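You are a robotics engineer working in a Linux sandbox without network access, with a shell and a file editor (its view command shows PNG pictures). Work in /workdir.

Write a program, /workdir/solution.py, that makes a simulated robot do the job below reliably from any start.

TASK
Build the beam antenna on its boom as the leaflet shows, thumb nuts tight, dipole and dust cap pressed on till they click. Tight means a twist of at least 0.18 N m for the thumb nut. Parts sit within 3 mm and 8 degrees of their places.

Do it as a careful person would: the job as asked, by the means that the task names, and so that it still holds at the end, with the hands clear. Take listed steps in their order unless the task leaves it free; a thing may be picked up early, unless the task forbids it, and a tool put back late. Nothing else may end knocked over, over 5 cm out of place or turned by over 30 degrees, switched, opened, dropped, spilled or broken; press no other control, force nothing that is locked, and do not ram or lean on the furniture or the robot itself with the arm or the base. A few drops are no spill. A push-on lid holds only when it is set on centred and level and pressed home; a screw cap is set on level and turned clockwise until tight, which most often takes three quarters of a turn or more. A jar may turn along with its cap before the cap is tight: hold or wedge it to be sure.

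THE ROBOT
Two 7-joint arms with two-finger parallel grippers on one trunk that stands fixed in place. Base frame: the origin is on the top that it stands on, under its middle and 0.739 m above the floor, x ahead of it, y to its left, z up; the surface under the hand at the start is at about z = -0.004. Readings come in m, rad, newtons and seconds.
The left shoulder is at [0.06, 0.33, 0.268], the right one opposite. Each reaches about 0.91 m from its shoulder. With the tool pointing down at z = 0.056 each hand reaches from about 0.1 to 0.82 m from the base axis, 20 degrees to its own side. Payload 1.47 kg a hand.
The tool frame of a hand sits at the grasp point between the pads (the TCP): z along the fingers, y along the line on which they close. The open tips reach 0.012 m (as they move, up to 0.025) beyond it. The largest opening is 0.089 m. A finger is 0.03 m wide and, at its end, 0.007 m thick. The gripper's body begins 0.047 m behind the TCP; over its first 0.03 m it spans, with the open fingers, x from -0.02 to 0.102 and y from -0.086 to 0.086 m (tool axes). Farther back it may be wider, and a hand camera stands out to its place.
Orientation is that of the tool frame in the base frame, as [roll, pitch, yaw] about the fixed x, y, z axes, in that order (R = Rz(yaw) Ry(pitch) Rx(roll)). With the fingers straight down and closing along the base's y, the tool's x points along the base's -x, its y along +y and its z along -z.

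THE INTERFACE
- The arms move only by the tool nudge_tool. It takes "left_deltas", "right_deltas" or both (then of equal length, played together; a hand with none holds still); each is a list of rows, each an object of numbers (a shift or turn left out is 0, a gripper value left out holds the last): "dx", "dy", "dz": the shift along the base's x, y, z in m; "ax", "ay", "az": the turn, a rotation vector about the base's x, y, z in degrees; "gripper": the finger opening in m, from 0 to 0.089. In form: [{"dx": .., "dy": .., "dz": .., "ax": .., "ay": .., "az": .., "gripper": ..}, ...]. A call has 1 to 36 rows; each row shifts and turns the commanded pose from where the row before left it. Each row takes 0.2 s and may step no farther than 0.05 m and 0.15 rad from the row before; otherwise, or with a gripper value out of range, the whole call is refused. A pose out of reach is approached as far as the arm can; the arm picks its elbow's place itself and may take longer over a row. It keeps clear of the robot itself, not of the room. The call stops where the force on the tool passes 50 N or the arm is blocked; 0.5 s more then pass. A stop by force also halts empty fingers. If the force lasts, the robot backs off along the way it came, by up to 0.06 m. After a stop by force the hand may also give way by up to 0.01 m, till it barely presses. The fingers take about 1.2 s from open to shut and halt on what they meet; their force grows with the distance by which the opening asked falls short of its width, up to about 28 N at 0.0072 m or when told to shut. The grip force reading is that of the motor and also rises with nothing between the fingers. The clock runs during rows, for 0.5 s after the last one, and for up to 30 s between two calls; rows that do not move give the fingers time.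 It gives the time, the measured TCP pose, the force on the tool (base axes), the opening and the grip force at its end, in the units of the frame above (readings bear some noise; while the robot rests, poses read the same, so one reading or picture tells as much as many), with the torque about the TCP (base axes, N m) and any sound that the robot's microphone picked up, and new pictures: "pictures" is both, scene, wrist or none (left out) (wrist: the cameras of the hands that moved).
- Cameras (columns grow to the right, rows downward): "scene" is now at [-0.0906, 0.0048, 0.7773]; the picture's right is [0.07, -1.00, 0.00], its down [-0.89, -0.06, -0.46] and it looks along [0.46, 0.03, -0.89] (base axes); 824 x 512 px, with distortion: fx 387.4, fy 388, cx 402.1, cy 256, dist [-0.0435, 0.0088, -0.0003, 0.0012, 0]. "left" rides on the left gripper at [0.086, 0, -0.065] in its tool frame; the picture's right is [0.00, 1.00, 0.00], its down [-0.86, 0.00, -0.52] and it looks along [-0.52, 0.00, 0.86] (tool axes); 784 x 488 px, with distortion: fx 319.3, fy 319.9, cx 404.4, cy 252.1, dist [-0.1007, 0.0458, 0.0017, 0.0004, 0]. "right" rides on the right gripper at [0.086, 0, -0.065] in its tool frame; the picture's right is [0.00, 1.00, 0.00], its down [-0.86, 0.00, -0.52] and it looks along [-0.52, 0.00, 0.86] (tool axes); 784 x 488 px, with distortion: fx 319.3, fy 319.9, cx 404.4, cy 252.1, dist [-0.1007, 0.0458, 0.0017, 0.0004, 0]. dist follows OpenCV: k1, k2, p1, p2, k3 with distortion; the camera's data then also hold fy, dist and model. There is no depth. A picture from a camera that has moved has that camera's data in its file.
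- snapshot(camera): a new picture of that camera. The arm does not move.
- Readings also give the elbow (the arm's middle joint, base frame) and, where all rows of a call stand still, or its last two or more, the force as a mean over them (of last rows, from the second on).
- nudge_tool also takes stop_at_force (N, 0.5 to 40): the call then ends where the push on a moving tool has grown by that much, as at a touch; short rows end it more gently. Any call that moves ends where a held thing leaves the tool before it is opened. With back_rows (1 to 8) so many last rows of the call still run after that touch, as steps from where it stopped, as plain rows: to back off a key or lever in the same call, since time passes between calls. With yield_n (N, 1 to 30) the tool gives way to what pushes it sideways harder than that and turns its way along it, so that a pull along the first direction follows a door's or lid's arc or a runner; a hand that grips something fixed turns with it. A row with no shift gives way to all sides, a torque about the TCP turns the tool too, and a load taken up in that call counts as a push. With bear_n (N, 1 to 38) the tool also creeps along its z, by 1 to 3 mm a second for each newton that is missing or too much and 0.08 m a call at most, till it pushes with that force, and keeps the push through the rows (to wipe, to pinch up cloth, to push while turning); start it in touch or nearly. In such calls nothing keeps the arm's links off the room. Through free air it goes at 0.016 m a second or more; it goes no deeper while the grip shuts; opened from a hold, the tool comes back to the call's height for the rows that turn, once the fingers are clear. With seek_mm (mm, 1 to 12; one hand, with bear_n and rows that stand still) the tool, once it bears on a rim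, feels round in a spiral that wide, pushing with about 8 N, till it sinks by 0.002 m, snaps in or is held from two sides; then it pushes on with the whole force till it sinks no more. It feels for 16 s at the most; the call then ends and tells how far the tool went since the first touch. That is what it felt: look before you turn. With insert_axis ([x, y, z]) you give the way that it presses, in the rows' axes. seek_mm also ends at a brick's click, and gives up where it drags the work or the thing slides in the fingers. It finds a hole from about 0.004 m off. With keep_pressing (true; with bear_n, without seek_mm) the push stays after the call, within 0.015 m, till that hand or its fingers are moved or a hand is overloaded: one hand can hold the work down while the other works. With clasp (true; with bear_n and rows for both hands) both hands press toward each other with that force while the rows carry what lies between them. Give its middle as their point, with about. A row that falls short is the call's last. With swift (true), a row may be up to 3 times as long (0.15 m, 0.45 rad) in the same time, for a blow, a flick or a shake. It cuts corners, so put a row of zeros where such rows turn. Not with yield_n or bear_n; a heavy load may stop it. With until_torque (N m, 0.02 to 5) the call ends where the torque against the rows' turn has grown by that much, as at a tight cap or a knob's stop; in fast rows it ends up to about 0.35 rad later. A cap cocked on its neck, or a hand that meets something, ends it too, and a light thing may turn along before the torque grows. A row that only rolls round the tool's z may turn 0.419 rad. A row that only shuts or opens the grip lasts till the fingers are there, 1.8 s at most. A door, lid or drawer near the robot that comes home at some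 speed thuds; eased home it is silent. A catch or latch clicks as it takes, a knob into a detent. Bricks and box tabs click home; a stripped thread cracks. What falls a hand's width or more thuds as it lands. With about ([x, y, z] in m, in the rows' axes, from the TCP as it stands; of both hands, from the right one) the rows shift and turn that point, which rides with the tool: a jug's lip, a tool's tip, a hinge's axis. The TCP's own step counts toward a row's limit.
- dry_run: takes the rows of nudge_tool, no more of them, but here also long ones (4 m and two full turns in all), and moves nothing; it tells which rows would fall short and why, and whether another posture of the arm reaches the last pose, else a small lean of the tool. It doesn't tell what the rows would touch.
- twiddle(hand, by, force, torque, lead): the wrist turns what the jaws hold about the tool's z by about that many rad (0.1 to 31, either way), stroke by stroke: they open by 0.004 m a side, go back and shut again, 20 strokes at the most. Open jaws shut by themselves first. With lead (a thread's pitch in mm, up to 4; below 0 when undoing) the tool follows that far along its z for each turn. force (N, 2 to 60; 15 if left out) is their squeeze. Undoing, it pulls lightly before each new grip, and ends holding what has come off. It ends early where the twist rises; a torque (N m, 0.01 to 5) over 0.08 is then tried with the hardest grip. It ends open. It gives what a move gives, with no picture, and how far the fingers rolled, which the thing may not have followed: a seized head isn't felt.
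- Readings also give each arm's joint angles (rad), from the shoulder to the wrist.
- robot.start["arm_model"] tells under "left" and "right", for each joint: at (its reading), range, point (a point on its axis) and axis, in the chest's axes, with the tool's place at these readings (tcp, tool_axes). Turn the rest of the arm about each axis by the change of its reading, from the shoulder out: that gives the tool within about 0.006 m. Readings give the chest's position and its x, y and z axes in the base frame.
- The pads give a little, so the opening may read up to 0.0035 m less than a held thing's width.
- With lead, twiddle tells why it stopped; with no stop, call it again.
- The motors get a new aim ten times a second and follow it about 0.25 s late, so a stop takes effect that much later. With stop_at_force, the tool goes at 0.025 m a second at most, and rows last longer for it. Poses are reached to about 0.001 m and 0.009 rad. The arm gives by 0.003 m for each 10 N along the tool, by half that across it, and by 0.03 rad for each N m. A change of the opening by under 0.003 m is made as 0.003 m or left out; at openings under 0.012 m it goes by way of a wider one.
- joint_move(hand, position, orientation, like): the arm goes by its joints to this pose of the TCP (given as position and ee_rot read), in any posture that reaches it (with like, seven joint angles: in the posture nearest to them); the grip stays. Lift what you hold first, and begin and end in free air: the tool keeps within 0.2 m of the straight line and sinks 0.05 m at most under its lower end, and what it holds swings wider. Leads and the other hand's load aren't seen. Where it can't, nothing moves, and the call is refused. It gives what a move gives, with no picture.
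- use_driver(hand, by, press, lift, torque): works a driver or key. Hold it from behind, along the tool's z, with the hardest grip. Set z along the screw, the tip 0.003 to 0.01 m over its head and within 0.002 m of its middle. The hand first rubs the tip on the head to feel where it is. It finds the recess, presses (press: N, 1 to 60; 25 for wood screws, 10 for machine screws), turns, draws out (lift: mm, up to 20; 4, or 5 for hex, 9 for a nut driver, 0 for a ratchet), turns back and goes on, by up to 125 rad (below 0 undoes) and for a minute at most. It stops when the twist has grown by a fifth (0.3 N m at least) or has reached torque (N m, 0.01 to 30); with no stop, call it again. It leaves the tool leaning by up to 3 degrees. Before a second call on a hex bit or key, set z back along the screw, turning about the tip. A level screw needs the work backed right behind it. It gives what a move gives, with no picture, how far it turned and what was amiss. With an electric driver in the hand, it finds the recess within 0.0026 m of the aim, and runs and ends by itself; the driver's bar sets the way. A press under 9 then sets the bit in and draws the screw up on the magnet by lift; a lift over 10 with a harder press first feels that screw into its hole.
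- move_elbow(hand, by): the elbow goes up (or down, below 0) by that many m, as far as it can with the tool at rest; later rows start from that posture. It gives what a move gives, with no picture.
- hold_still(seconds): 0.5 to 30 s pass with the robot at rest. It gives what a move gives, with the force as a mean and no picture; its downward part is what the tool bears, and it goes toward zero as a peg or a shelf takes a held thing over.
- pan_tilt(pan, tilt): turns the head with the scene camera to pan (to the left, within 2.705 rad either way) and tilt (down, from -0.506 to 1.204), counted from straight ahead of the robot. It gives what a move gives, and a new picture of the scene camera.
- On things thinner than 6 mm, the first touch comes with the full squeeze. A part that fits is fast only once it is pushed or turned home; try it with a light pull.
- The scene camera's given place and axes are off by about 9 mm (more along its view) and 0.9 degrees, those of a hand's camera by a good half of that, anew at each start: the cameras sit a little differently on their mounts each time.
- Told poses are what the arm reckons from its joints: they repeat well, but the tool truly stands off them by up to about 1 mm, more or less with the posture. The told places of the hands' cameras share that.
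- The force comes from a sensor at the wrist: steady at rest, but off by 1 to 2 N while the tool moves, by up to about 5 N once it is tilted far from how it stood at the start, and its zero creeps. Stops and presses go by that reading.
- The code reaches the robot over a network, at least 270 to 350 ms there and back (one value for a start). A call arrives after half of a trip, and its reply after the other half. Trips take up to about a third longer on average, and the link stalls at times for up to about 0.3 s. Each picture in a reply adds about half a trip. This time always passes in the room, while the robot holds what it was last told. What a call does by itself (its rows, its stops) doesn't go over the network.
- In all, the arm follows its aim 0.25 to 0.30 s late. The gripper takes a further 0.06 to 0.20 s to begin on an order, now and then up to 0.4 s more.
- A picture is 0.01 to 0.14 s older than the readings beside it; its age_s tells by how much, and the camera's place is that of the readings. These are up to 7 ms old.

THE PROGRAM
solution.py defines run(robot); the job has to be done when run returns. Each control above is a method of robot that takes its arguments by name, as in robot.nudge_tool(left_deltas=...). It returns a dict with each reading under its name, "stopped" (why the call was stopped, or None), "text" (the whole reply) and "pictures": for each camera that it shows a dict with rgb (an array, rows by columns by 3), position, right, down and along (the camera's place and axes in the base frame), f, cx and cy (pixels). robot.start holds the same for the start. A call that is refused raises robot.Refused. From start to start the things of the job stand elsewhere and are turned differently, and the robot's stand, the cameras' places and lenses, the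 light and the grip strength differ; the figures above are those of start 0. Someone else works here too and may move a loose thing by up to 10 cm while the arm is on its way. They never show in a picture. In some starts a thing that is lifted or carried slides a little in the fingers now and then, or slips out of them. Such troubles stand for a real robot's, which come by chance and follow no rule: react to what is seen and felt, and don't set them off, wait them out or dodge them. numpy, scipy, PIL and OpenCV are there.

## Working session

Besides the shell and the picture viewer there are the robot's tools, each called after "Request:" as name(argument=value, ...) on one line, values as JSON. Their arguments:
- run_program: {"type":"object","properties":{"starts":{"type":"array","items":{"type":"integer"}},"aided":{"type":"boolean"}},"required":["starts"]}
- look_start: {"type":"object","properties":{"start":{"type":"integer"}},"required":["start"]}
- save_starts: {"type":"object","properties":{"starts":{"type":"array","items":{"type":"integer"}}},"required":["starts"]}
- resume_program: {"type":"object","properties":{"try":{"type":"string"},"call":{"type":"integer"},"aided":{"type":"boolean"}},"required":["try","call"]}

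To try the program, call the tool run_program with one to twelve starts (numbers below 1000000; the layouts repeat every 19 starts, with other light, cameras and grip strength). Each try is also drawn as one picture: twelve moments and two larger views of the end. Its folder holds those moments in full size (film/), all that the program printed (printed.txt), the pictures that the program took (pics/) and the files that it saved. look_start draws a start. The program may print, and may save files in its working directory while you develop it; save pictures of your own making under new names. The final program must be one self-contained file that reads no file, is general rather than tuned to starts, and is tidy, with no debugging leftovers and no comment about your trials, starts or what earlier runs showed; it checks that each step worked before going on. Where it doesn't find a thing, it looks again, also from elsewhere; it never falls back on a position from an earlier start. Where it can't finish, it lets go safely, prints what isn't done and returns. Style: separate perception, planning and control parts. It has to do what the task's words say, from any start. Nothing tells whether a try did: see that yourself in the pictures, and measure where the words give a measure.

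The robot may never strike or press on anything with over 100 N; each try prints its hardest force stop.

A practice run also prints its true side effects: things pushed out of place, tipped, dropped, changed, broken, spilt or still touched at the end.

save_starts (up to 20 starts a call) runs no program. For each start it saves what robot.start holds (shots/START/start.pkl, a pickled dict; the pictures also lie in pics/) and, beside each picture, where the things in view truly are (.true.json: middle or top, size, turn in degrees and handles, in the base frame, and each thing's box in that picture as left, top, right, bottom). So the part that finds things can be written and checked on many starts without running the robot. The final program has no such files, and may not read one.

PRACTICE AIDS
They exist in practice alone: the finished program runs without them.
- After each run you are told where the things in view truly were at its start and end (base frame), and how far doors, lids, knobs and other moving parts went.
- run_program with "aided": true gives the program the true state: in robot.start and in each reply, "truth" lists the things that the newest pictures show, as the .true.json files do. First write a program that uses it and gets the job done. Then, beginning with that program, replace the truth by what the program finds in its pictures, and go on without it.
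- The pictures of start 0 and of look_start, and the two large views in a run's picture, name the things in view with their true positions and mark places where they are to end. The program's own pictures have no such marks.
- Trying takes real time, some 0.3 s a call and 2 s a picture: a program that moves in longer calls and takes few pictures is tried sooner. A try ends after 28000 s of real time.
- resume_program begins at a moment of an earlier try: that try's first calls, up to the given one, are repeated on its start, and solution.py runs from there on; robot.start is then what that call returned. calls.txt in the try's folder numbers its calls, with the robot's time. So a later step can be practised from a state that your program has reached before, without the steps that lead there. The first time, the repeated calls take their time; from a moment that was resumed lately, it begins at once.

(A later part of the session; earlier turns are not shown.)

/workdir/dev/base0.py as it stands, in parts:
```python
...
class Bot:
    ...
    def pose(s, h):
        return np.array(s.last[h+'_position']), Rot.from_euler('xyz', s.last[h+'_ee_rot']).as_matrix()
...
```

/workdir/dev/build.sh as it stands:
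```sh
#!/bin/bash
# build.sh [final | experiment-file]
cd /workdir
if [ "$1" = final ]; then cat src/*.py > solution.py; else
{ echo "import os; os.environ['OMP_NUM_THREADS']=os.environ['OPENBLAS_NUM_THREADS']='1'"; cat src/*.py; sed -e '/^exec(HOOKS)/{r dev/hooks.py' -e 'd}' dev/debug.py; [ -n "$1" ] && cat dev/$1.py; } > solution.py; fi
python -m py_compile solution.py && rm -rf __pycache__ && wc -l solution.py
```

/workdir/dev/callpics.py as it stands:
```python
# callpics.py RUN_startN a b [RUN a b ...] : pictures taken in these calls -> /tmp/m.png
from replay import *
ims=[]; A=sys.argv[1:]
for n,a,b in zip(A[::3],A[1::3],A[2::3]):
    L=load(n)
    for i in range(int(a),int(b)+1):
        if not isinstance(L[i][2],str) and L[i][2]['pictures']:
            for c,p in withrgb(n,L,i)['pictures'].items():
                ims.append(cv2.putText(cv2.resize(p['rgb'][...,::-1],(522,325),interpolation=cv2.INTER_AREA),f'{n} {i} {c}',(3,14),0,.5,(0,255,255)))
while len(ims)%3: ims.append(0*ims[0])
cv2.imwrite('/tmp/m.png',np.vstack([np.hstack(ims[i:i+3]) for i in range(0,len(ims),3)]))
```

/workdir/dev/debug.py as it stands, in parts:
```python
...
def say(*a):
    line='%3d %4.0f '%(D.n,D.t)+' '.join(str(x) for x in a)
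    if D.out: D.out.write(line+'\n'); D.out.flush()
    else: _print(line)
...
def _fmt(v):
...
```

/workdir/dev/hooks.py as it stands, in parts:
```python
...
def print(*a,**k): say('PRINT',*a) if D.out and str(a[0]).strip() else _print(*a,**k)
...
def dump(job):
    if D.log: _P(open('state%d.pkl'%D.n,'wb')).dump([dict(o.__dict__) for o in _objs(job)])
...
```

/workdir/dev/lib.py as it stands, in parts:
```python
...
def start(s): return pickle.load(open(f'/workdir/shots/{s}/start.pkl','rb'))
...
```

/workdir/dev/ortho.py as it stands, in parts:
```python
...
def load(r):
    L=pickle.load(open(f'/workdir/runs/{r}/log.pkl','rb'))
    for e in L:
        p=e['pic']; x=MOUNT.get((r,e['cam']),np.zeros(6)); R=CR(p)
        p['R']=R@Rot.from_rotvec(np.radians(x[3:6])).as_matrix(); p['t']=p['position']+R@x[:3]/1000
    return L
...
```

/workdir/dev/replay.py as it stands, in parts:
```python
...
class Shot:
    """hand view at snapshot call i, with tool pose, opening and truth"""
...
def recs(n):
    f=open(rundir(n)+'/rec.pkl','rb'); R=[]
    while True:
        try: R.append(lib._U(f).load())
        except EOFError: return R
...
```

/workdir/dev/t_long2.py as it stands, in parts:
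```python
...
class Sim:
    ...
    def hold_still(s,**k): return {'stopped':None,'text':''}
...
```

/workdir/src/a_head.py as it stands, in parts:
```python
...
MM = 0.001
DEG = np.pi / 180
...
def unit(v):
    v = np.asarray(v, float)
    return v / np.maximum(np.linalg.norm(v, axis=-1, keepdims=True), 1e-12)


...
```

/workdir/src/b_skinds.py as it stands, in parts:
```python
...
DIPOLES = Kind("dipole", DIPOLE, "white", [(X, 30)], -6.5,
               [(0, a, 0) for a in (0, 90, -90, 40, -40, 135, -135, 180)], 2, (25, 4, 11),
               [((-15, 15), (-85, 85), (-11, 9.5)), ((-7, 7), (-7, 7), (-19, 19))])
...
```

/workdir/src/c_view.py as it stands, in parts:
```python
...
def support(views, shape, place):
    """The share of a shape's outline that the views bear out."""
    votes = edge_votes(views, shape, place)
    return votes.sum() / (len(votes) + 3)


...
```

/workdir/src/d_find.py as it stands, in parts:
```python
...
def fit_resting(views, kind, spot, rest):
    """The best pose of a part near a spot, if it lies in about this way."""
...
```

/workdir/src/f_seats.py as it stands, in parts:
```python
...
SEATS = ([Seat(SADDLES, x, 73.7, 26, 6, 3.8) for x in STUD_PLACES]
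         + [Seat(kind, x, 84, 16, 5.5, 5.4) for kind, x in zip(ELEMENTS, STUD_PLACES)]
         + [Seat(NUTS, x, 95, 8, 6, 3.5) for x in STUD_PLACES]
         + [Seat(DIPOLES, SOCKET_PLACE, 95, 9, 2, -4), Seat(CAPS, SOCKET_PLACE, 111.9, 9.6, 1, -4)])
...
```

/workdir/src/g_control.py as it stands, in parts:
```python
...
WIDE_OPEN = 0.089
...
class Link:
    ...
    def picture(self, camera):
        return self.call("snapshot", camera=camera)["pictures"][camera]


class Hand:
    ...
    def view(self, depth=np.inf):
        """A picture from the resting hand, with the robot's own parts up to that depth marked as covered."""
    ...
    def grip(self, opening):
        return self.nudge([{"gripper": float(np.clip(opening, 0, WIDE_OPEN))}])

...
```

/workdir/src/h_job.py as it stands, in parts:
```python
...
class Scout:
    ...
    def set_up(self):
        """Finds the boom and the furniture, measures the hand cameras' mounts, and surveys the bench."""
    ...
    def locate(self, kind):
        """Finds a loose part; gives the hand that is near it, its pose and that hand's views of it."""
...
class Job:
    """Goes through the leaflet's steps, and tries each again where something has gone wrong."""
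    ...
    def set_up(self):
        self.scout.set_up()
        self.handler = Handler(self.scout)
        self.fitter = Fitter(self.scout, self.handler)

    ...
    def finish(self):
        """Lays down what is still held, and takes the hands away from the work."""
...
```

```bash
cd /workdir && cat src/d_find.py
```

```text
def brush(size):
    return cv2.getStructuringElement(cv2.MORPH_ELLIPSE, (size, size))


def ring(radius):
    return cv2.circle(np.zeros((2 * radius + 1,) * 2, np.uint8), (radius, radius), radius, 1)


class TopView:
    """A view redrawn from straight above, with only what lies in the open."""

    CELL = 1.5 * MM

    def __init__(self, view, bench):
        self.view, self.level = view, bench.level
        self.frame = bench.frame @ pose([bench.X_RANGE[0], bench.Y_RANGE[0], 12 * MM])
        x, y = np.meshgrid(*[np.arange(0, high - low, self.CELL) for low, high in (bench.X_RANGE, bench.Y_RANGE)])
        points = apply(self.frame, np.stack([x, y, 0 * x], -1))
        pixels = view.project(points)
        steep = unit(view.eye - points)[..., 2] > 0.42
        furniture, dark, foot = [view.sample(pixels, mask) > 0 for mask in bench.masks(view)]
        self.open = view.shows(pixels) & steep & ~furniture
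        self.bare, self.foot = self.open & ~dark, self.open & foot
        colours = view.sample(pixels)
        self.relative = colours / self._usual(colours[self.bare])
        grey = self.relative.mean(-1)
        ground = cv2.medianBlur(np.where(self.bare, np.clip(100 * grey, 60, 255), 100).astype(np.uint8), 55) / 100
        self.shade = grey / np.where(self.foot, self._usual(grey[self.foot]), ground)
        self.coloured = self.relative.max(-1) > 1.45 * self.relative.min(-1) + 0.08

    @staticmethod
    def _usual(values):
        return np.maximum(np.median(values, 0), 0.01) if len(values) else 1.0

    def mask(self, colour, darker_than=0.72):
        """Which cells have a part's colour, taken against the bench's own."""
        r, g, b = np.moveaxis(self.relative, -1, 0)
        if colour == "black":
            return (self.shade < darker_than) & ~self.coloured & (self.bare | self.foot)
        if colour == "white":
            return (self.shade > 1.25) & ~self.coloured & (g > 0.85)
        if colour == "brass":
            around = cv2.erode(self.shade, ring(5))
            glinting = (around > 1.15) & (around > self.shade + 0.3) & (cv2.erode(g, ring(5)) > 1.1)
            return (((g > 1.3 * b) & (r > 0.95 * g) & (r < 1.5 * g) & (r > 0.8) & (b > 0.22 * r))
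                    | (cv2.dilate(glinting.astype(np.uint8), brush(15)) > 0))
        if colour == "orange":
            return (r > 1.6 * g) & (g > 1.2 * b) & (r > 0.6)
        if colour == "red":
            return (r > 2.6 * g) & (g < 1.5 * b + 0.08) & (r > 0.5)
        if colour == "gold":
            return (g > 2.2 * b) & (r > g) & (r < 1.8 * g) & (r > 0.8)
        if colour == "green":
            return (g > 1.6 * r) & (g > 1.3 * b) & (g > 0.4)
        return (b > 1.8 * r) & (b > 1.3 * g) & (b > 0.5)

    def sees(self, point):
        """Whether a part at this place would show."""
        cell = apply(inverse(self.frame), self.view.on_level(self.view.project(point), self.frame[2, 3]))
        cells = cell[:2] / self.CELL + np.array([[(0, 0), (9, 0), (-9, 0), (0, 9), (0, -9)]])
        return self.view.sample(cells, self.bare.astype(np.uint8)).all()

    def spots(self, kind):
        """Patches that may be such a part: a level pose with y along the patch, and how well it suits, up to 1."""
        shades = (0.72, 0.64, 0.57, 0.5, 0.44) if kind.colour == "black" else (None,)
        patches = [patch for shade in shades for patch in self._patches(kind, self.mask(kind.colour, shade))]
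        found = []
        for place, suits in sorted(patches, key=lambda patch: -patch[1]):
            if all(length(place[:3, 3] - better[:3, 3]) > 0.018 for better, _ in found):
                found.append((place, suits))
        return found

    def _patches(self, kind, mask):
        mask = (mask & self.open).astype(np.uint8)
        slim = kind in ELEMENTS or kind is NUTS
        if kind is DIPOLES:
            plug = cv2.dilate((self.mask("brass") & self.open).astype(np.uint8), brush(9))
            mask |= plug & cv2.morphologyEx(mask, cv2.MORPH_CLOSE, brush(21))
        else:
            mask = cv2.morphologyEx(mask, cv2.MORPH_CLOSE, brush(13 if kind is CAPS else 7))
        solid = cv2.morphologyEx(mask, cv2.MORPH_OPEN, brush(3 if slim else 9))
        size = np.sort(np.ptp(kind.shape.pieces[0], axis=0))
        usual = 1.25 * size[1] * size[2] / self.CELL ** 2
        _, _, stats, middles = cv2.connectedComponentsWithStats(solid)
        for share, middle in zip(stats[1:, cv2.CC_STAT_AREA] / usual, middles[1:]):
            if not 0.2 < share < 3:
                continue
            angle, suits = self._longest_line(mask, middle) if kind.long else (0, self._plain_around(middle))
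            suits = suits ** 3 * min(1.0, 1.5 * share, 1.7 / share) ** 2
            if kind.colour == "black":
                suits *= self._sharp_around(middle)
            if middle[0] > mask.shape[1] - 0.07 / self.CELL:
                suits *= 0.2
            if suits > 0.03:
                place = self.frame @ pose([*middle * self.CELL, 0], turn((angle - np.pi / 2) * Z))
                height = self.level + (24 if kind.long else 10) * MM
                place[:3, 3] = self.view.on_level(self.view.project(place[:3, 3]), height)
                yield place, suits

    def _sharp_around(self, middle):
        """How surely a dark patch has a sharp rim on all sides, which a shadow has not."""
        cells = middle + rod(np.zeros(3), Z, 1)[:24, None, :2] * np.arange(24)[:, None]
        light = np.log(self.view.sample(cells, self.relative).mean(-1) + 0.05)
        shown = np.minimum.accumulate(self.view.sample(cells, self.open.astype(np.uint8)), 1)
        inside = np.percentile(light[:, 2:6], 70)
        rise = np.minimum(light[:, 8:] - light[:, 5:-3], 0.6 * (light[:, 8:] - inside)) * shown[:, 8:]
        sharp = np.clip((rise.max(1) - 0.07) / 0.12, 0.3 * (1 - shown[:, 14]), 1)
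        return np.interp(sharp.mean(), (0.45, 0.9), (0, 1)) ** 2

    def _plain_around(self, middle):
        cells = middle + rod(np.zeros(3), Z, 0.025 / self.CELL)[None, :24, :2]
        return 1 - 0.6 * min(1.0, 2 * self.view.sample(cells, (self.coloured & self.open).astype(np.float32)).mean())

    def _longest_line(self, mask, middle):
        angles = np.arange(0, np.pi, 2 * DEG)
        steps = np.arange(-0.07, 0.07, self.CELL) / self.CELL
        lines = middle + steps[:, None] * np.c_[np.cos(angles), np.sin(angles)][:, None]
        filled = self.view.sample(lines, cv2.dilate(mask, brush(13)).astype(np.float32)).mean(1)
        smooth = sum((9 - abs(k)) * np.roll(filled, k) for k in range(-8, 9))
        return angles[smooth.argmax()], filled.max()


def meeting_point(views, points, near):
    """Where the lines of sight to the points come closest to each other."""
    normal, push = 0.003 * np.eye(3), 0.003 * near
    for view, point in zip(views, points):
        sight = unit(point - view.eye)
        across = np.eye(3) - np.outer(sight, sight)
        normal, push = normal + across, push + across @ point
    return np.linalg.solve(normal, push)


def identify(views, kind, spot, bench):
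    """The pose of the part near a spot, whichever way it lies, and how well the views bear it out."""
    def evidence(place):
        adrift = abs(bench.height_over(apply(place, kind.shape.corners)).min())
        edges = (edge_votes(views, kind.shape, place) - np.interp(adrift / MM, (1.5, 3.5), (0.4, 0.5))).sum()
        return edges + sum(plug_votes(view, place) for view in views if kind is DIPOLES)

    place = max((fit_resting(views, kind, spot, rest) for rest in kind.rests), key=evidence)
    if kind in ELEMENTS and place[2, 2] < 0:
        place = place @ pose(axes=turn(np.pi * Y))
    return place, support(views, kind.shape, place)


def plug_votes(view, place):
    """How clearly brass shows where a dipole in this pose has its plug; below zero where it should but does not."""
    points = np.mgrid[-5:6:2.5, -9:10:3, -18:-11:3].reshape(3, -1).T * MM
    in_sight = DIPOLE.crossings(apply(inverse(place), view.eye), points).argmin(1) == DIPOLE.materials.index("brass")
    pixels = view.project(apply(place, points))
    white = view.sample(view.project(apply(place, [[15 * MM * Y, -15 * MM * Y]])))[0].max(0)
    _, green, blue = ((view.sample(pixels[None])[0] + 5) / (white + 5)).T
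    votes = np.clip((green / blue - 1.08) / 0.12, 0, 1) * (green > 0.45) - 0.15
    return np.clip(votes[in_sight & view.shows(pixels)].sum(), -10, 20)


def fit_resting(views, kind, spot, rest):
    """The best pose of a part near a spot, if it lies in about this way."""
    upright = abs(rest[2, 2]) > 0.999
    if kind.long or (upright and not kind.spins):
        angles = [0]
    else:
        angles = range(0, 180 if upright else 360, 30 if kind.spins else 45)
    slides = range(-36, 37, 9) if kind in ELEMENTS else (0,)
    tried = []
    for angle, slide, rise in itertools.product(angles, slides, (0, 4, -4) if len(angles) * len(slides) < 7 else (0,)):
        guess = spot @ pose(np.array([0, slide, rise]) * MM, turn(angle * DEG * Z) @ rest)
        tried.append(fit_pose(views, kind.shape, guess, leeway(6, (1, 1, 15), guess[:3, :3].T), (12, 9, 6, 4)))
    tried.sort(key=lambda place: -support(views, kind.shape, place))
    place, _ = best_fit(views, kind.shape, tried[:3], leeway(4, 8), (7, 5, 4, 3, 3, 2, 2))
    jogs = [shifted(place, 2.5 * MM * d) for d in (0 * Z, Z, -Z, X, -X, Y, -Y)]
    place, _ = best_fit(views, kind.shape, jogs, leeway(3, 5), (4, 3, 3, 2, 2))
    return refine(views, kind.shape, place)


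def refine(views, shape, place):
    """A last fit of a lying part, which is taken to lie flat unless the views clearly say otherwise."""
    free, merit = best_fit(views, shape, [place], leeway(2, 4), (4, 3, 2, 2))
    flat = levelled(free)
    slight = (length(step_between(free, flat)[3:]) < 10 * DEG
              or length(apply(free, shape.corners) - apply(flat, shape.corners)).max() < 3 * MM)
    flat, flat_merit = best_fit(views, shape, [flat], leeway(2, (0.02, 0.02, 4), flat[:3, :3].T), (3, 2, 2))
    return flat if flat_merit > merit - (0.15 if slight else 0) else free


def best_fit(views, shape, guesses, stiffness, reaches):
    """Of the fits from several guesses the one that the views bear out best, and how well."""
    places = [fit_pose(views, shape, guess, stiffness, reaches) for guess in guesses]
    merits = [support(views, shape, place) for place in places]
    return places[np.argmax(merits)], max(merits)


def find_in_hand(view, shape, tool, held):
    """A part's pose between the jaws, and how well the view bears it out.

    One view hardly tells depth, so the part is taken to have slid straight down, if at all, unless that fits badly.
    """
    before = tool @ held
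    place, merit = best_fit([view], shape, [before], leeway(0.1, 0.1), (3, 2, 2))
    sunk = [shifted(before, -depth * MM * Z) for depth in range(-2, 7, 2)]
    anywhere = [tool @ shifted(held, np.array([x, 0, z]) * MM) for x in range(-8, 9, 4) for z in (-3, 0, 3)]
    for guesses, stiffness, gain in ((sunk, leeway((0.1, 0.1, 3), 0.2, before[:3, :3].T), 0.05),
                                     (anywhere, leeway((3, 0.1, 3), (0.1, 5, 0.1), held[:3, :3].T), 0.2)):
        slid, slid_merit = best_fit([view], shape, guesses, stiffness, (6, 5, 4, 3, 2, 2))
        if slid_merit > max(merit + gain, 0.28):
            place, merit = slid, slid_merit
        if merit > 0.6:
            break
    return inverse(tool) @ place, merit
```

```bash
cd /workdir && cat > dev/x_235r.py <<'EOF'
def experiment(robot):
    st=dict(pickle.load(open('/workdir/shots/0/start.pkl','rb'))); st.update(robot.start); st.update(robot.hold_still(seconds=1))
    st['pictures']={c:robot.snapshot(camera=c)['pictures'][c] for c in ('scene','left','right')}
    class F: start=st; Refused=robot.Refused
    j=Job(F); j.link.robot=robot
    for h in j.hands: h.grip(WIDE_OPEN)
    j.link.readings['pictures']={'scene':j.link.picture('scene')}
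    j.set_up(); j.scout.bench.built+=SEATS[:12]
    dump(j)
    try: say('located',_fmt(j.scout.locate(DIPOLES)[:2]))
    except Trouble as e: say(e)
    dump(j)
    j.finish()
EOF
dev/build.sh x_235r
```

```text
2690 solution.py
```

Request:
resume_program(try="050_start235", call=692, aided=true)

```text
start 235: the program ran to its end; ended at 2521 s after 314 calls; force stops 0; side effects: none; picture: runs/051_start235/film.png
truly, at the start (base frame, m): element saddle middle [0.112, -0.059, 0.008], turned -101.0 degrees; red element middle [0.481, 0.357, 0.02], turned -117.0 degrees; element saddle middle [0.41, -0.419, 0.016], turned -163.0 degrees; gold element middle [0.515, 0.425, 0.02], turned -117.0 degrees; element saddle middle [0.258, -0.508, 0.008], turned 138.0 degrees; green element middle [0.464, 0.323, 0.02], turned -117.0 degrees; element saddle middle [0.451, -0.08, 0.008], turned 161.0 degrees; blue element middle [0.498, 0.391, 0.02], turned -117.0 degrees; thumb nut middle [0.061, -0.217, 0.005], turned -20.0 degrees; thumb nut middle [0.426, -0.175, 0.005], turned -57.0 degrees; thumb nut middle [0.425, -0.49, 0.005], turned 62.0 degrees; thumb nut middle [0.266, -0.241, 0.013], turned -119.0 degrees; loop dipole middle [0.444, 0.282, 0.028], turned -117.0 degrees; dust cap middle [0.11, -0.262, 0.005], turned -126.0 degrees; antenna boom middle [0.351, 0.008, 0.046], turned -97.0 degrees; antenna leaflet middle [0.603, -0.022, 0.13], turned -97.0 degrees
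truly, at the end (base frame, m): element saddle middle [0.372, 0.17, 0.071], turned -97.0 degrees; red element middle [0.372, 0.17, 0.082], turned -96.0 degrees; element saddle middle [0.341, -0.069, 0.071], turned -97.0 degrees; gold element middle [0.353, 0.016, 0.082], turned -96.0 degrees; element saddle middle [0.331, -0.153, 0.071], turned -97.0 degrees; green element middle [0.342, -0.069, 0.082], turned 82.0 degrees; element saddle middle [0.353, 0.016, 0.071], turned -97.0 degrees; blue element middle [0.33, -0.153, 0.082], turned -97.0 degrees; thumb nut middle [0.372, 0.169, 0.093], turned 23.0 degrees; thumb nut middle [0.352, 0.015, 0.093], turned -48.0 degrees; thumb nut middle [0.33, -0.153, 0.093], turned 58.0 degrees; thumb nut middle [0.341, -0.069, 0.093], turned -79.0 degrees; loop dipole middle [0.447, 0.1, 0.035], turned 71.0 degrees; dust cap middle [0.11, -0.262, 0.005], turned -126.0 degrees; steward radio middle [0.254, -0.715, 0.076], turned -95.0 degrees; steward radio middle [0.145, -0.701, 0.076], turned -99.0 degrees
```

```bash
cd /workdir && cp dev/final_050.txt solution.py && cat runs/051_start235/trace.txt | cut -c1-170 | head -70; cd dev && python callpics.py 051_start235 1 30
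```

```text
 18 1778 calibrate [-0.3 3.5 4.5 | 0.1 0.4 0.3] [351.6 7.7 -2.7 | 0.0 0.0 -97.4] 0.6177
 21 1784 calibrate [0.1 3.4 4.4 | 0.0 0.3 0.4] [351.7 7.7 -2.5 | 0.0 0.0 -97.6] 0.6276
 24 1793 calibrate [-0.0 3.4 4.4 | 0.0 0.3 0.4] [351.7 7.7 -2.5 | 0.0 0.0 -97.6] 0.6255
 27 1803 calibrate [-0.1 3.4 4.4 | -0.0 0.3 0.4] [351.7 7.7 -2.6 | 0.0 0.0 -97.6] 0.6343
 55 1858 calibrate [1.1 3.7 0.3 | -0.5 -0.2 0.0] [351.7 7.0 -2.5 | -0.0 0.0 -97.5] 0.5938
 58 1866 calibrate [1.2 3.6 0.4 | -0.5 -0.3 0.0] [351.7 7.0 -2.6 | -0.0 0.0 -97.5] 0.6018
 61 1875 calibrate [1.1 3.6 0.4 | -0.5 -0.2 0.0] [351.7 7.0 -2.6 | -0.0 0.0 -97.5] 0.6042
 64 1885 calibrate [1.2 3.6 0.4 | -0.5 -0.3 0.0] [351.7 7.0 -2.6 | -0.0 0.0 -97.5] 0.6046
 83 1932 identify dipole [443.4 99.9 34.6 | 172.7 41.0 70.8] 0.32 err [-3.6 -0.1 -0.4] yaw 71.0 tilt 154
 86 1939 identify dipole [450.2 100.9 39.4 | 74.9 -90.0 -165.0] 0.15 err [3.2 0.9 4.4] yaw 71.0 tilt 154
 89 1950 identify dipole [446.5 99.4 35.9 | -6.3 73.0 -131.6] 0.32 err [-0.5 -0.6  0.9] yaw 71.0 tilt 154
 92 1956 identify dipole [448.4 97.9 34.9 | -21.2 76.6 -144.2] 0.30 err [ 1.4 -2.1 -0.1] yaw 71.0 tilt 154
 95 1966 identify dipole [447.2 101.0 36.8 | 178.8 77.8 88.7] 0.32 err [0.2 1.  1.8] yaw 71.0 tilt 154
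 95 1966 EMPTY dipole [440.2 80.6 21.4 | 0.0 -0.0 -85.6]
108 1987 EMPTY dipole [278.3 -504.7 21.4 | 0.0 0.0 -43.5]
120 2007 identify dipole [10.3 294.8 41.8 | 176.8 43.0 35.6] 0.25 err [-436.7  194.8    6.8] yaw 71.0 tilt 154
123 2016 identify dipole [-1.1 312.6 27.1 | -0.5 39.2 -157.4] 0.22 err [-448.1  212.6   -7.9] yaw 71.0 tilt 154
128 2046 identify dipole [-2.7 307.4 35.5 | 4.4 49.9 -158.4] 0.18 err [-449.7  207.4    0.5] yaw 71.0 tilt 154
132 2060 identify dipole [-8.8 317.7 31.5 | 179.6 47.9 150.3] 0.30 err [-455.8  217.7   -3.5] yaw 71.0 tilt 154
136 2097 identify dipole [-10.0 317.4 31.8 | -2.5 34.1 -129.5] 0.31 err [-457.   217.4   -3.2] yaw 71.0 tilt 154
136 2097 EMPTY dipole [-12.4 322.4 21.4 | -0.0 0.0 -131.5]
144 2114 EMPTY dipole [259.2 525.5 21.4 | -0.0 -0.0 -175.5]
152 2130 identify dipole [-11.3 -329.2 29.0 | -5.4 34.2 -144.6] 0.20 err [-458.3 -429.2   -6. ] yaw 71.0 tilt 154
156 2137 identify dipole [-14.1 -321.6 12.4 | -169.5 76.9 36.3] 0.16 err [-461.1 -421.6  -22.6] yaw 71.0 tilt 154
161 2151 identify dipole [-10.6 -321.1 21.9 | -4.3 -37.6 -30.6] 0.14 err [-457.6 -421.1  -13.1] yaw 71.0 tilt 154
164 2157 identify dipole [-5.2 -335.8 22.8 | -0.7 38.2 -137.9] 0.18 err [-452.2 -435.8  -12.2] yaw 71.0 tilt 154
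170 2195 identify dipole [-9.1 -320.1 18.8 | -175.7 -44.7 127.3] 0.18 err [-456.1 -420.1  -16.2] yaw 71.0 tilt 154
170 2195 EMPTY dipole [-13.8 -320.7 21.4 | 0.0 0.0 -39.5]
194 2251 identify dipole [-8.8 320.5 23.5 | -3.7 36.8 -141.9] 0.34 err [-455.8  220.5  -11.5] yaw 71.0 tilt 154
197 2258 identify dipole [-10.6 334.3 17.9 | -0.0 -0.0 -140.1] 0.27 err [-457.6  234.3  -17.1] yaw 71.0 tilt 154
200 2274 identify dipole [-3.9 316.5 38.4 | 179.5 -46.7 19.8] 0.16 err [-450.9  216.5    3.4] yaw 71.0 tilt 154
204 2309 identify dipole [-5.2 312.2 37.0 | 2.5 46.9 -159.0] 0.20 err [-452.2  212.2    2. ] yaw 71.0 tilt 154
204 2309 EMPTY dipole [-3.8 249.4 21.4 | -0.0 0.0 -83.5]
221 2339 EMPTY dipole [425.8 -258.6 21.4 | -0.0 -0.0 -179.5]
244 2380 EMPTY dipole [326.4 -250.7 21.4 | -0.0 0.0 -89.5]
251 2392 identify dipole [520.4 501.8 19.1 | 44.2 90.0 29.7] 0.10 err [ 73.4 401.8 -15.9] yaw 71.0 tilt 154
254 2401 identify dipole [516.2 513.4 12.2 | -176.3 39.6 169.4] 0.15 err [ 69.2 413.4 -22.8] yaw 71.0 tilt 154
257 2408 identify dipole [515.7 504.7 22.0 | -179.9 51.2 -13.8] 0.13 err [ 68.7 404.7 -13. ] yaw 71.0 tilt 154
260 2416 identify dipole [511.1 508.0 16.8 | 178.2 42.9 88.5] 0.15 err [ 64.1 408.  -18.2] yaw 71.0 tilt 154
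263 2424 EMPTY dipole [513.0 501.2 21.4 | -0.0 0.0 -89.5]
269 2433 EMPTY dipole [440.6 514.9 21.4 | -0.0 0.0 -97.5]
290 2472 EMPTY dipole [404.9 -149.8 21.4 | -0.0 0.0 -55.5]
300 2488 identify dipole [447.3 100.1 35.2 | -18.8 -6.9 -106.9] 0.49 err [0.3 0.1 0.2] yaw 71.0 tilt 154
303 2496 identify dipole [446.7 100.1 35.0 | -11.0 55.0 -132.1] 0.38 err [-0.3  0.1  0. ] yaw 71.0 tilt 154
306 2504 identify dipole [446.8 99.4 36.0 | -10.5 55.2 -131.9] 0.36 err [-0.2 -0.6  1. ] yaw 71.0 tilt 154
309 2512 identify dipole [446.8 100.0 36.6 | -166.6 10.6 64.9] 0.48 err [-0.2 -0.   1.6] yaw 71.0 tilt 154
309 2512 located left [446.8 100.0 36.6 | -166.6 10.6 64.9]
310 2520 END cpu 265[ WARN:0@0.792] global loadsave.cpp:275 findDecoder imread_('/workdir/runs/051_start235/pics/758_left.png'): can't open/read file: check file path/integrity
Traceback (most recent call last):
  File "/workdir/dev/callpics.py", line 8, in <module>
    for c,p in withrgb(n,L,i)['pictures'].items():
               ~~~~~~~^^^^^^^
  File "/workdir/dev/replay.py", line 14, in withrgb
    r=dict(L[i][2]); r['pictures']={c:dict(p,rgb=cv2.imread(f'{rundir(n)}/pics/{ids[k]:03d}_{c}.png')[...,::-1]) for c,p in r['pictures'].items()}; return r
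                                                 ~~~~~~~~~~~~~~~~~~~~~~~~~~~~~~~~~~~~~~~~~~~~~~~~~~~~^^^^^^^^^^
TypeError: 'NoneType' object is not subscriptable
```

View /tmp/m.png

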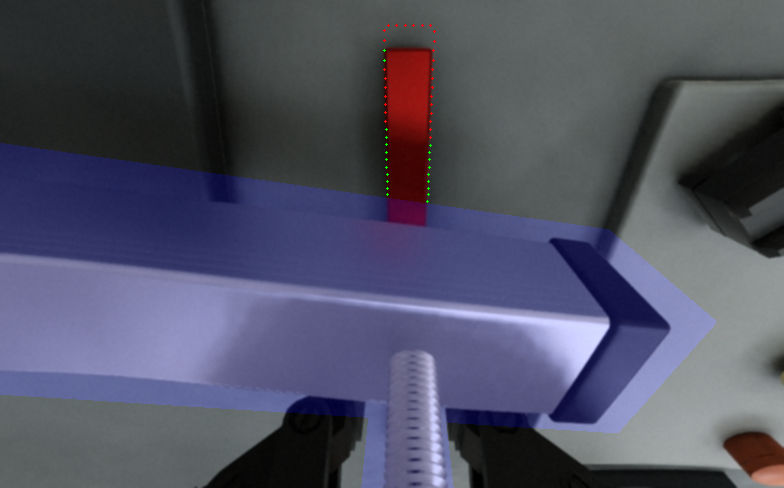

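```bash
cd /workdir && ls runs/051_start235/pics | grep png | head -8; ls runs/051_start235/pics | grep png | wc -l; ls runs/051_start235/pics | grep png | tail -3; cd dev; python - <<'EOF'
from replay import *
L=load('051_start235')
print([(i,l[0],list(l[2]['pictures'])) for i,l in enumerate(L) if not isinstance(l[2],str) and l[2]['pictures']][:10], sum(1 for l in L if not isinstance(l[2],str) and l[2]['pictures']))
EOF
cat lib.py; ls
```

```text
1000_left.png
1004_right.png
1007_right.png
1011_left.png
1014_left.png
1017_left.png
1020_left.png
1023_left.png
96
988_left.png
991_left.png
995_left.png
[(3, 'snapshot', ['scene']), (6, 'snapshot', ['left']), (9, 'snapshot', ['left']), (12, 'snapshot', ['left']), (15, 'snapshot', ['left']), (18, 'snapshot', ['left']), (21, 'snapshot', ['left']), (24, 'snapshot', ['left']), (27, 'snapshot', ['left']), (30, 'snapshot', ['left'])] 93
import os
os.environ['OMP_NUM_THREADS']=os.environ['OPENBLAS_NUM_THREADS']='1'
import pickle,sys,glob,json,time
for f in sorted(glob.glob(os.environ.get('SRC','/workdir/src')+'/*.py')): exec(compile(open(f).read(),f,'exec'))
np.set_printoptions(precision=2, suppress=True, linewidth=170)
def truth(s):
    th={}
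    for c in ('scene','left','right'):
        for x in json.load(open(f'/workdir/shots/{s}/pics/000_{c}.true.json'))['things']: th[(x['name'],tuple(x['centre']))]=x
    return list(th.values())
def start(s): return pickle.load(open(f'/workdir/shots/{s}/start.pkl','rb'))
def show(p): return '[%s | %s]'%(' '.join('%.1f'%v for v in p[:3,3]*1000),' '.join('%.1f'%v for v in Rotation.from_matrix(p[:3,:3]).as_euler('xyz',degrees=True)))
def draw(v,S,place,sc=3,half=70,c=None,gamma=1,more=()):
    c=v.project(place[:3,3]) if c is None else np.array(c)
    hx,hy=(half,half) if np.isscalar(half) else half
    M=np.array([[sc,0,sc*(hx-c[0])],[0,sc,sc*(hy-c[1])]],float)
    src=(255*(v.rgb/255)**gamma).astype(np.uint8); src[...,2][v.blocked>0]=np.minimum(255,src[...,2][v.blocked>0].astype(int)+50)
    im=cv2.warpAffine(src,M,(int(2*hx*sc),int(2*hy*sc)),flags=cv2.INTER_CUBIC)
    for S,place in [(S,place),*more]:
        if S is None: continue
        e=Edges(v,S,place,3)
        for p,m,s in zip(e.pixels,e.miss,e.strength):
            cv2.circle(im,tuple(np.round(M@np.r_[p,1]).astype(int)),1,(0,255,0) if s>0.5 and abs(m)<1 else (255,0,0),-1)
    return im
def save(rows,name='v'):
    R=[]
    for r in rows:
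        h=max(i.shape[0] for i in r); R.append(np.hstack([np.pad(i,((0,h-i.shape[0]+2),(0,2),(0,0))) for i in r]))
    w=max(i.shape[1] for i in R)
    cv2.imwrite(f'/workdir/pics/{name}.png',np.vstack([np.pad(i,((0,0),(0,w-i.shape[1]),(0,0))) for i in R])[...,::-1])
def grid(ims,n): return [ims[i:i+n] for i in range(0,len(ims),n)]
if os.path.exists('/workdir/pics/v.png') and not os.environ.get('KEEP'): os.remove('/workdir/pics/v.png')
ba.py
base0.py
build.sh
callpics.py
calls.py
debug.py
dims.py
e1.py
e28.py
e28b.py
e29.py
ed.py
final_032.txt
final_046.txt
final_050.txt
hooks.py
inhand.py
k0.py
kin0.py
lastpics.py
lib.py
mk_tops.py
mk_tops2.py
mont.py
mounts.pkl
odd.sh
ortho.py
pushsim.py
replay.py
seehand.py
slides.pkl
slides0.pkl
slides1.pkl
somepics.py
src_050
t.py
t1.py
t10.py
t2.py
t3.py
t4.py
t5.py
t6.py
t7.py
t8.py
t9.py
t_201.py
t_201b.py
t_201c.py
t_64.py
t_64b.py
t_all.py
t_cal.py
t_cal2.py
t_cap.py
t_cover.py
t_d2.py
t_d3.py
t_d4.py
t_dark.py
t_dev.py
t_dev2.py
t_dev3.py
t_dip.py
t_drops.py
t_drops2.py
t_dur.py
t_guard.py
t_hand.py
t_leaf.py
t_leaf2.py
t_leaf3.py
t_long.py
t_long2.py
t_loop.py
t_meet.py
t_moved.py
t_occ.py
t_off.py
t_offseat.py
t_park.py
t_pl.py
t_plug.py
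t_push.py
t_push2.py
t_put.py
t_re.py
t_re2.py
t_re3.py
t_ref.py
t_ref2.py
t_ref3.py
t_ref4.py
t_same.py
t_side.py
t_slide.py
t_slide2.py
t_slide3.py
t_slide4.py
t_small.py
t_tops.py
t_tops0.py
t_ways.py
t_why.py
t_why2.py
t_why3.py
tops
tops.py
tr.sh
x1.py
x2.py
x3.py
x_201.py
x_201r.py
x_201s.py
x_225r.py
x_235r.py
x_drag.py
x_flip.py
x_guard.py
x_make.py
x_shove.py
x_side.py
x_thread.py
x_tumble.py
```

```bash
cd /workdir && ls runs/051_start235/pics | grep png | sort -n | head -6; mkdir -p runs/051_start235/pre; for f in $(ls runs/051_start235/pics | grep png | sort -n | head -3); do mv runs/051_start235/pics/$f runs/051_start235/pre/; done; cd dev; rm -f /tmp/m.png; python callpics.py 051_start235 78 95 051_start235 295 306
```

```text
756_scene.png
757_left.png
758_right.png
761_scene.png
764_left.png
767_left.png
```

View /tmp/m.png

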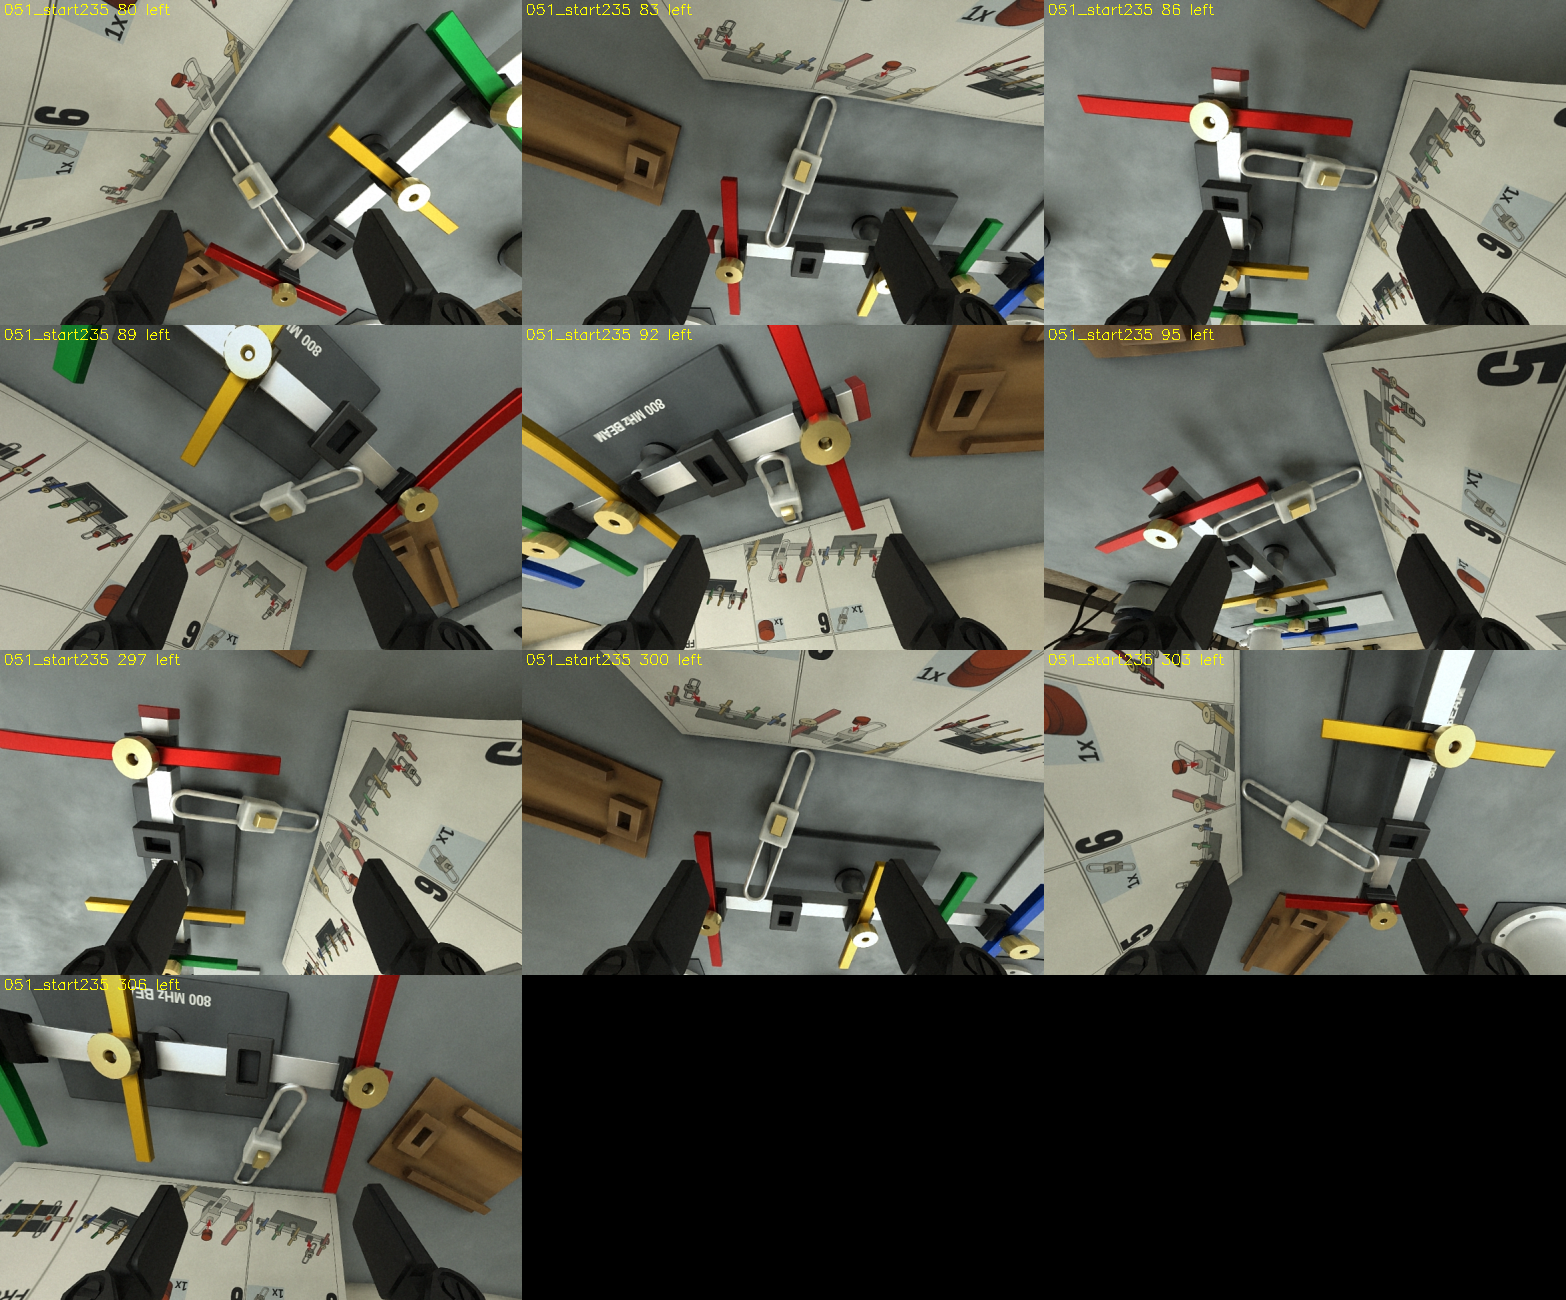

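```bash
cd /workdir && cat src/b_skinds.py | head -150; cat dev/ed.py
```

```text
class Kind:
    """A sort of part.

    jaws lists the part's axes along which it can be gripped, each with its width;
    tips is the height of the finger tips over the part's origin in a grip from above;
    rests are the ways it can lie; spins is how many turns about z look the same (0: all);
    ends are the width and thickness of a long part's ends, and how far past their middle tips reach from the edge;
    bounds are the ranges of boxes that hold the part between them.
    """

    def __init__(self, name, shape, colour, jaws, tips, rests, spins, ends=None, bounds=None):
        self.name, self.shape, self.colour, self.spins, self.ends = name, shape, colour, spins, ends
        self.jaws = [(side * axis, width * MM) for axis, width in jaws for side in (1, -1)]
        self.tips = tips * MM
        self.rests = [turn(np.multiply(rest, DEG)) for rest in rests]
        self.bounds = bounds or [np.c_[shape.corners.min(0), shape.corners.max(0)] / MM]
        self.long = shape.radius > 0.05

    def alikes(self, place):
        """The poses that cannot be told from this one."""
        count = self.spins or 24
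        return [place @ pose(axes=turn(2 * np.pi * i / count * Z)) for i in range(count)]


def round_jaws(width):
    return [(bearing(a * DEG), width) for a in range(0, 180, 15)]


SADDLES = Kind("saddle", SADDLE, "black", [(X, 24), (Y, 30)], -1.5,
               [(0, 0, 0), (0, 90, 0), (90, 0, 0), (180, 0, 0), (18, 0, 0)], 2)
NUTS = Kind("thumb nut", NUT, "brass", round_jaws(26), -4, [(0, 0, 0), (180, 0, 0), (35, 0, 0), (90, 0, 0)], 0)
CAPS = Kind("dust cap", CAP, "orange", round_jaws(21), -3.5, [(0, 0, 0), (180, 0, 0), (30, 0, 0), (90, 0, 0)], 0)
DIPOLES = Kind("dipole", DIPOLE, "white", [(X, 30)], -6.5,
               [(0, a, 0) for a in (0, 90, -90, 40, -40, 135, -135, 180)], 2, (25, 4, 11),
               [((-15, 15), (-85, 85), (-11, 9.5)), ((-7, 7), (-7, 7), (-19, 19))])
ELEMENTS = [Kind(colour + " element", element_shape(colour), colour, [(X, 12)], -2.5,
                 [(0, 0, 0), (0, 90, 0)], 2, (12, 8, 3)) for colour in ELEMENT_LENGTHS]
PUSH_FITS = DIPOLES, CAPS
def _f(f): return '/workdir/'+(f if '/' in f else 'src/'+f+'.py')
def sub(f,a,b):
    f=_f(f); s=open(f).read(); assert s.count(a)==1,(f,a,s.count(a)); open(f,'w').write(s.replace(a,b))
def between(f,a,b,new):
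    "replaces from the start of a up to (not including) b"
    f=_f(f); s=open(f).read(); assert s.count(a)==1,(f,a,s.count(a)); i=s.index(a); j=s.index(b,i); open(f,'w').write(s[:i]+new+s[j:])
```

```bash
cd /workdir/dev && nproc && cat > t_lean.py <<'EOF'
from replay import *
from multiprocessing import Pool
n='051_start235'; L=load(n); R=[r for r in recs(n) if r[1]=='identify']
def leaning(view,spot,slope):
    along=unit(spot[:3,1]+slope*unit(view.eye-spot[:3,3]))
    across=unit(np.cross(along,Z))
    return pose(spot[:3,3],np.c_[across,along,np.cross(across,along)])
def job(k):
    r=R[k]; _,_,kind,ns,spot,p=r
    views=[Shot(n,i,L).view for i in ns]
    out=[]; t=time.process_time()
    for slope in (-0.9,-0.75,-0.6,-0.45,-0.3,-0.15,0,0.15,0.3,0.45,0.6,0.75,0.9):
        s=leaning(views[-1],spot,slope)
        ps=[fit_resting(views,kind,s,rest) for rest in kind.rests]
        ms=[support(views,kind.shape,q) for q in ps]
        out.append('%3.0f:%.2f'%(np.arcsin(s[2,1])/DEG,max(ms)))
    return '%d %s '%(r[0],(spot[:3,3]/MM).round())+' '.join(out)+' %.0fs'%(time.process_time()-t)
with Pool(min(os.cpu_count(),8)) as P:
    for l in P.map(job,[0,1,2,3,4,5,9,10,15,19,len(R)-4,len(R)-3,len(R)-2,len(R)-1]): print(l)
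EOF
timeout 550 python t_lean.py
```

```text
2
83 [448. 100.  40.] -53:0.37 -45:0.80 -36:0.80 -26:0.80 -17:0.49  -8:0.33  -0:0.31   7:0.32  13:0.32  18:0.31  23:0.31  26:0.30  30:0.28 33s
86 [450. 100.  45.] -35:0.78 -31:0.78 -26:0.78 -21:0.59 -14:0.25  -7:0.21  -0:0.18   8:0.20  15:0.23  21:0.20  27:0.22  32:0.21  37:0.22 31s
89 [447.  98.  40.] -33:0.80 -30:0.80 -25:0.80 -20:0.80 -14:0.41  -7:0.38  -0:0.37   8:0.31  15:0.32  22:0.31  28:0.31  34:0.29  39:0.29 33s
92 [446. 100.  40.] -22:0.79 -20:0.74 -17:0.49 -14:0.46 -10:0.39  -6:0.34  -0:0.33   7:0.26  15:0.26  25:0.22  36:0.22  48:0.19  60:0.17 32s
95 [447. 100.  44.] -39:0.55 -34:0.75 -28:0.75 -21:0.75 -14:0.46  -6:0.37  -0:0.32   6:0.32  10:0.29  14:0.32  18:0.32  21:0.31  23:0.31 31s
120 [ 10. 289.  41.] -60:0.18 -46:0.19 -32:0.17 -21:0.18 -12:0.20  -5:0.19  -0:0.22   4:0.21   7:0.19  10:0.22  12:0.21  13:0.22  15:0.22 32s
136 [-10. 314.  31.] -41:0.25 -36:0.25 -30:0.25 -24:0.24 -16:0.24  -8:0.23  -0:0.22   8:0.24  17:0.23  24:0.24  31:0.24  37:0.26  42:0.27 32s
152 [ -15. -330.   22.] -61:0.18 -46:0.15 -33:0.16 -21:0.15 -12:0.16  -5:0.16  -0:0.14   4:0.15   7:0.17  10:0.17  12:0.16  14:0.15  16:0.14 31s
194 [-11. 316.  29.] -46:0.29 -39:0.29 -31:0.27 -23:0.28 -14:0.26  -7:0.27  -0:0.26   6:0.25  11:0.26  15:0.27  18:0.25  21:0.25  23:0.26 31s
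251 [519. 503.  17.] -28:0.14 -25:0.16 -21:0.16 -17:0.15 -12:0.16  -6:0.13   0:0.12   7:0.14  13:0.12  20:0.12  26:0.11  31:0.12  35:0.14 32s
300 [449. 100.  44.] -54:0.28 -46:0.33 -36:0.78 -27:0.78 -17:0.78  -8:0.77  -0:0.49   7:0.29  13:0.31  18:0.34  22:0.30  26:0.27  29:0.27 32s
303 [447. 100.  38.] -43:0.74 -38:0.80 -31:0.80 -24:0.81 -16:0.80  -8:0.50  -0:0.38   7:0.35  14:0.33  19:0.32  24:0.33  28:0.29  32:0.27 32s
306 [448. 100.  41.] -30:0.81 -27:0.81 -23:0.81 -18:0.81 -13:0.80  -7:0.56  -0:0.37   8:0.34  17:0.32  25:0.31  34:0.31  42:0.29  49:0.29 33s
309 [447.  99.  43.] -55:0.42 -45:0.56 -35:0.77 -24:0.77 -15:0.77  -7:0.61  -0:0.49   5:0.42  10:0.38  13:0.33  16:0.33  19:0.31  21:0.32 31s
```

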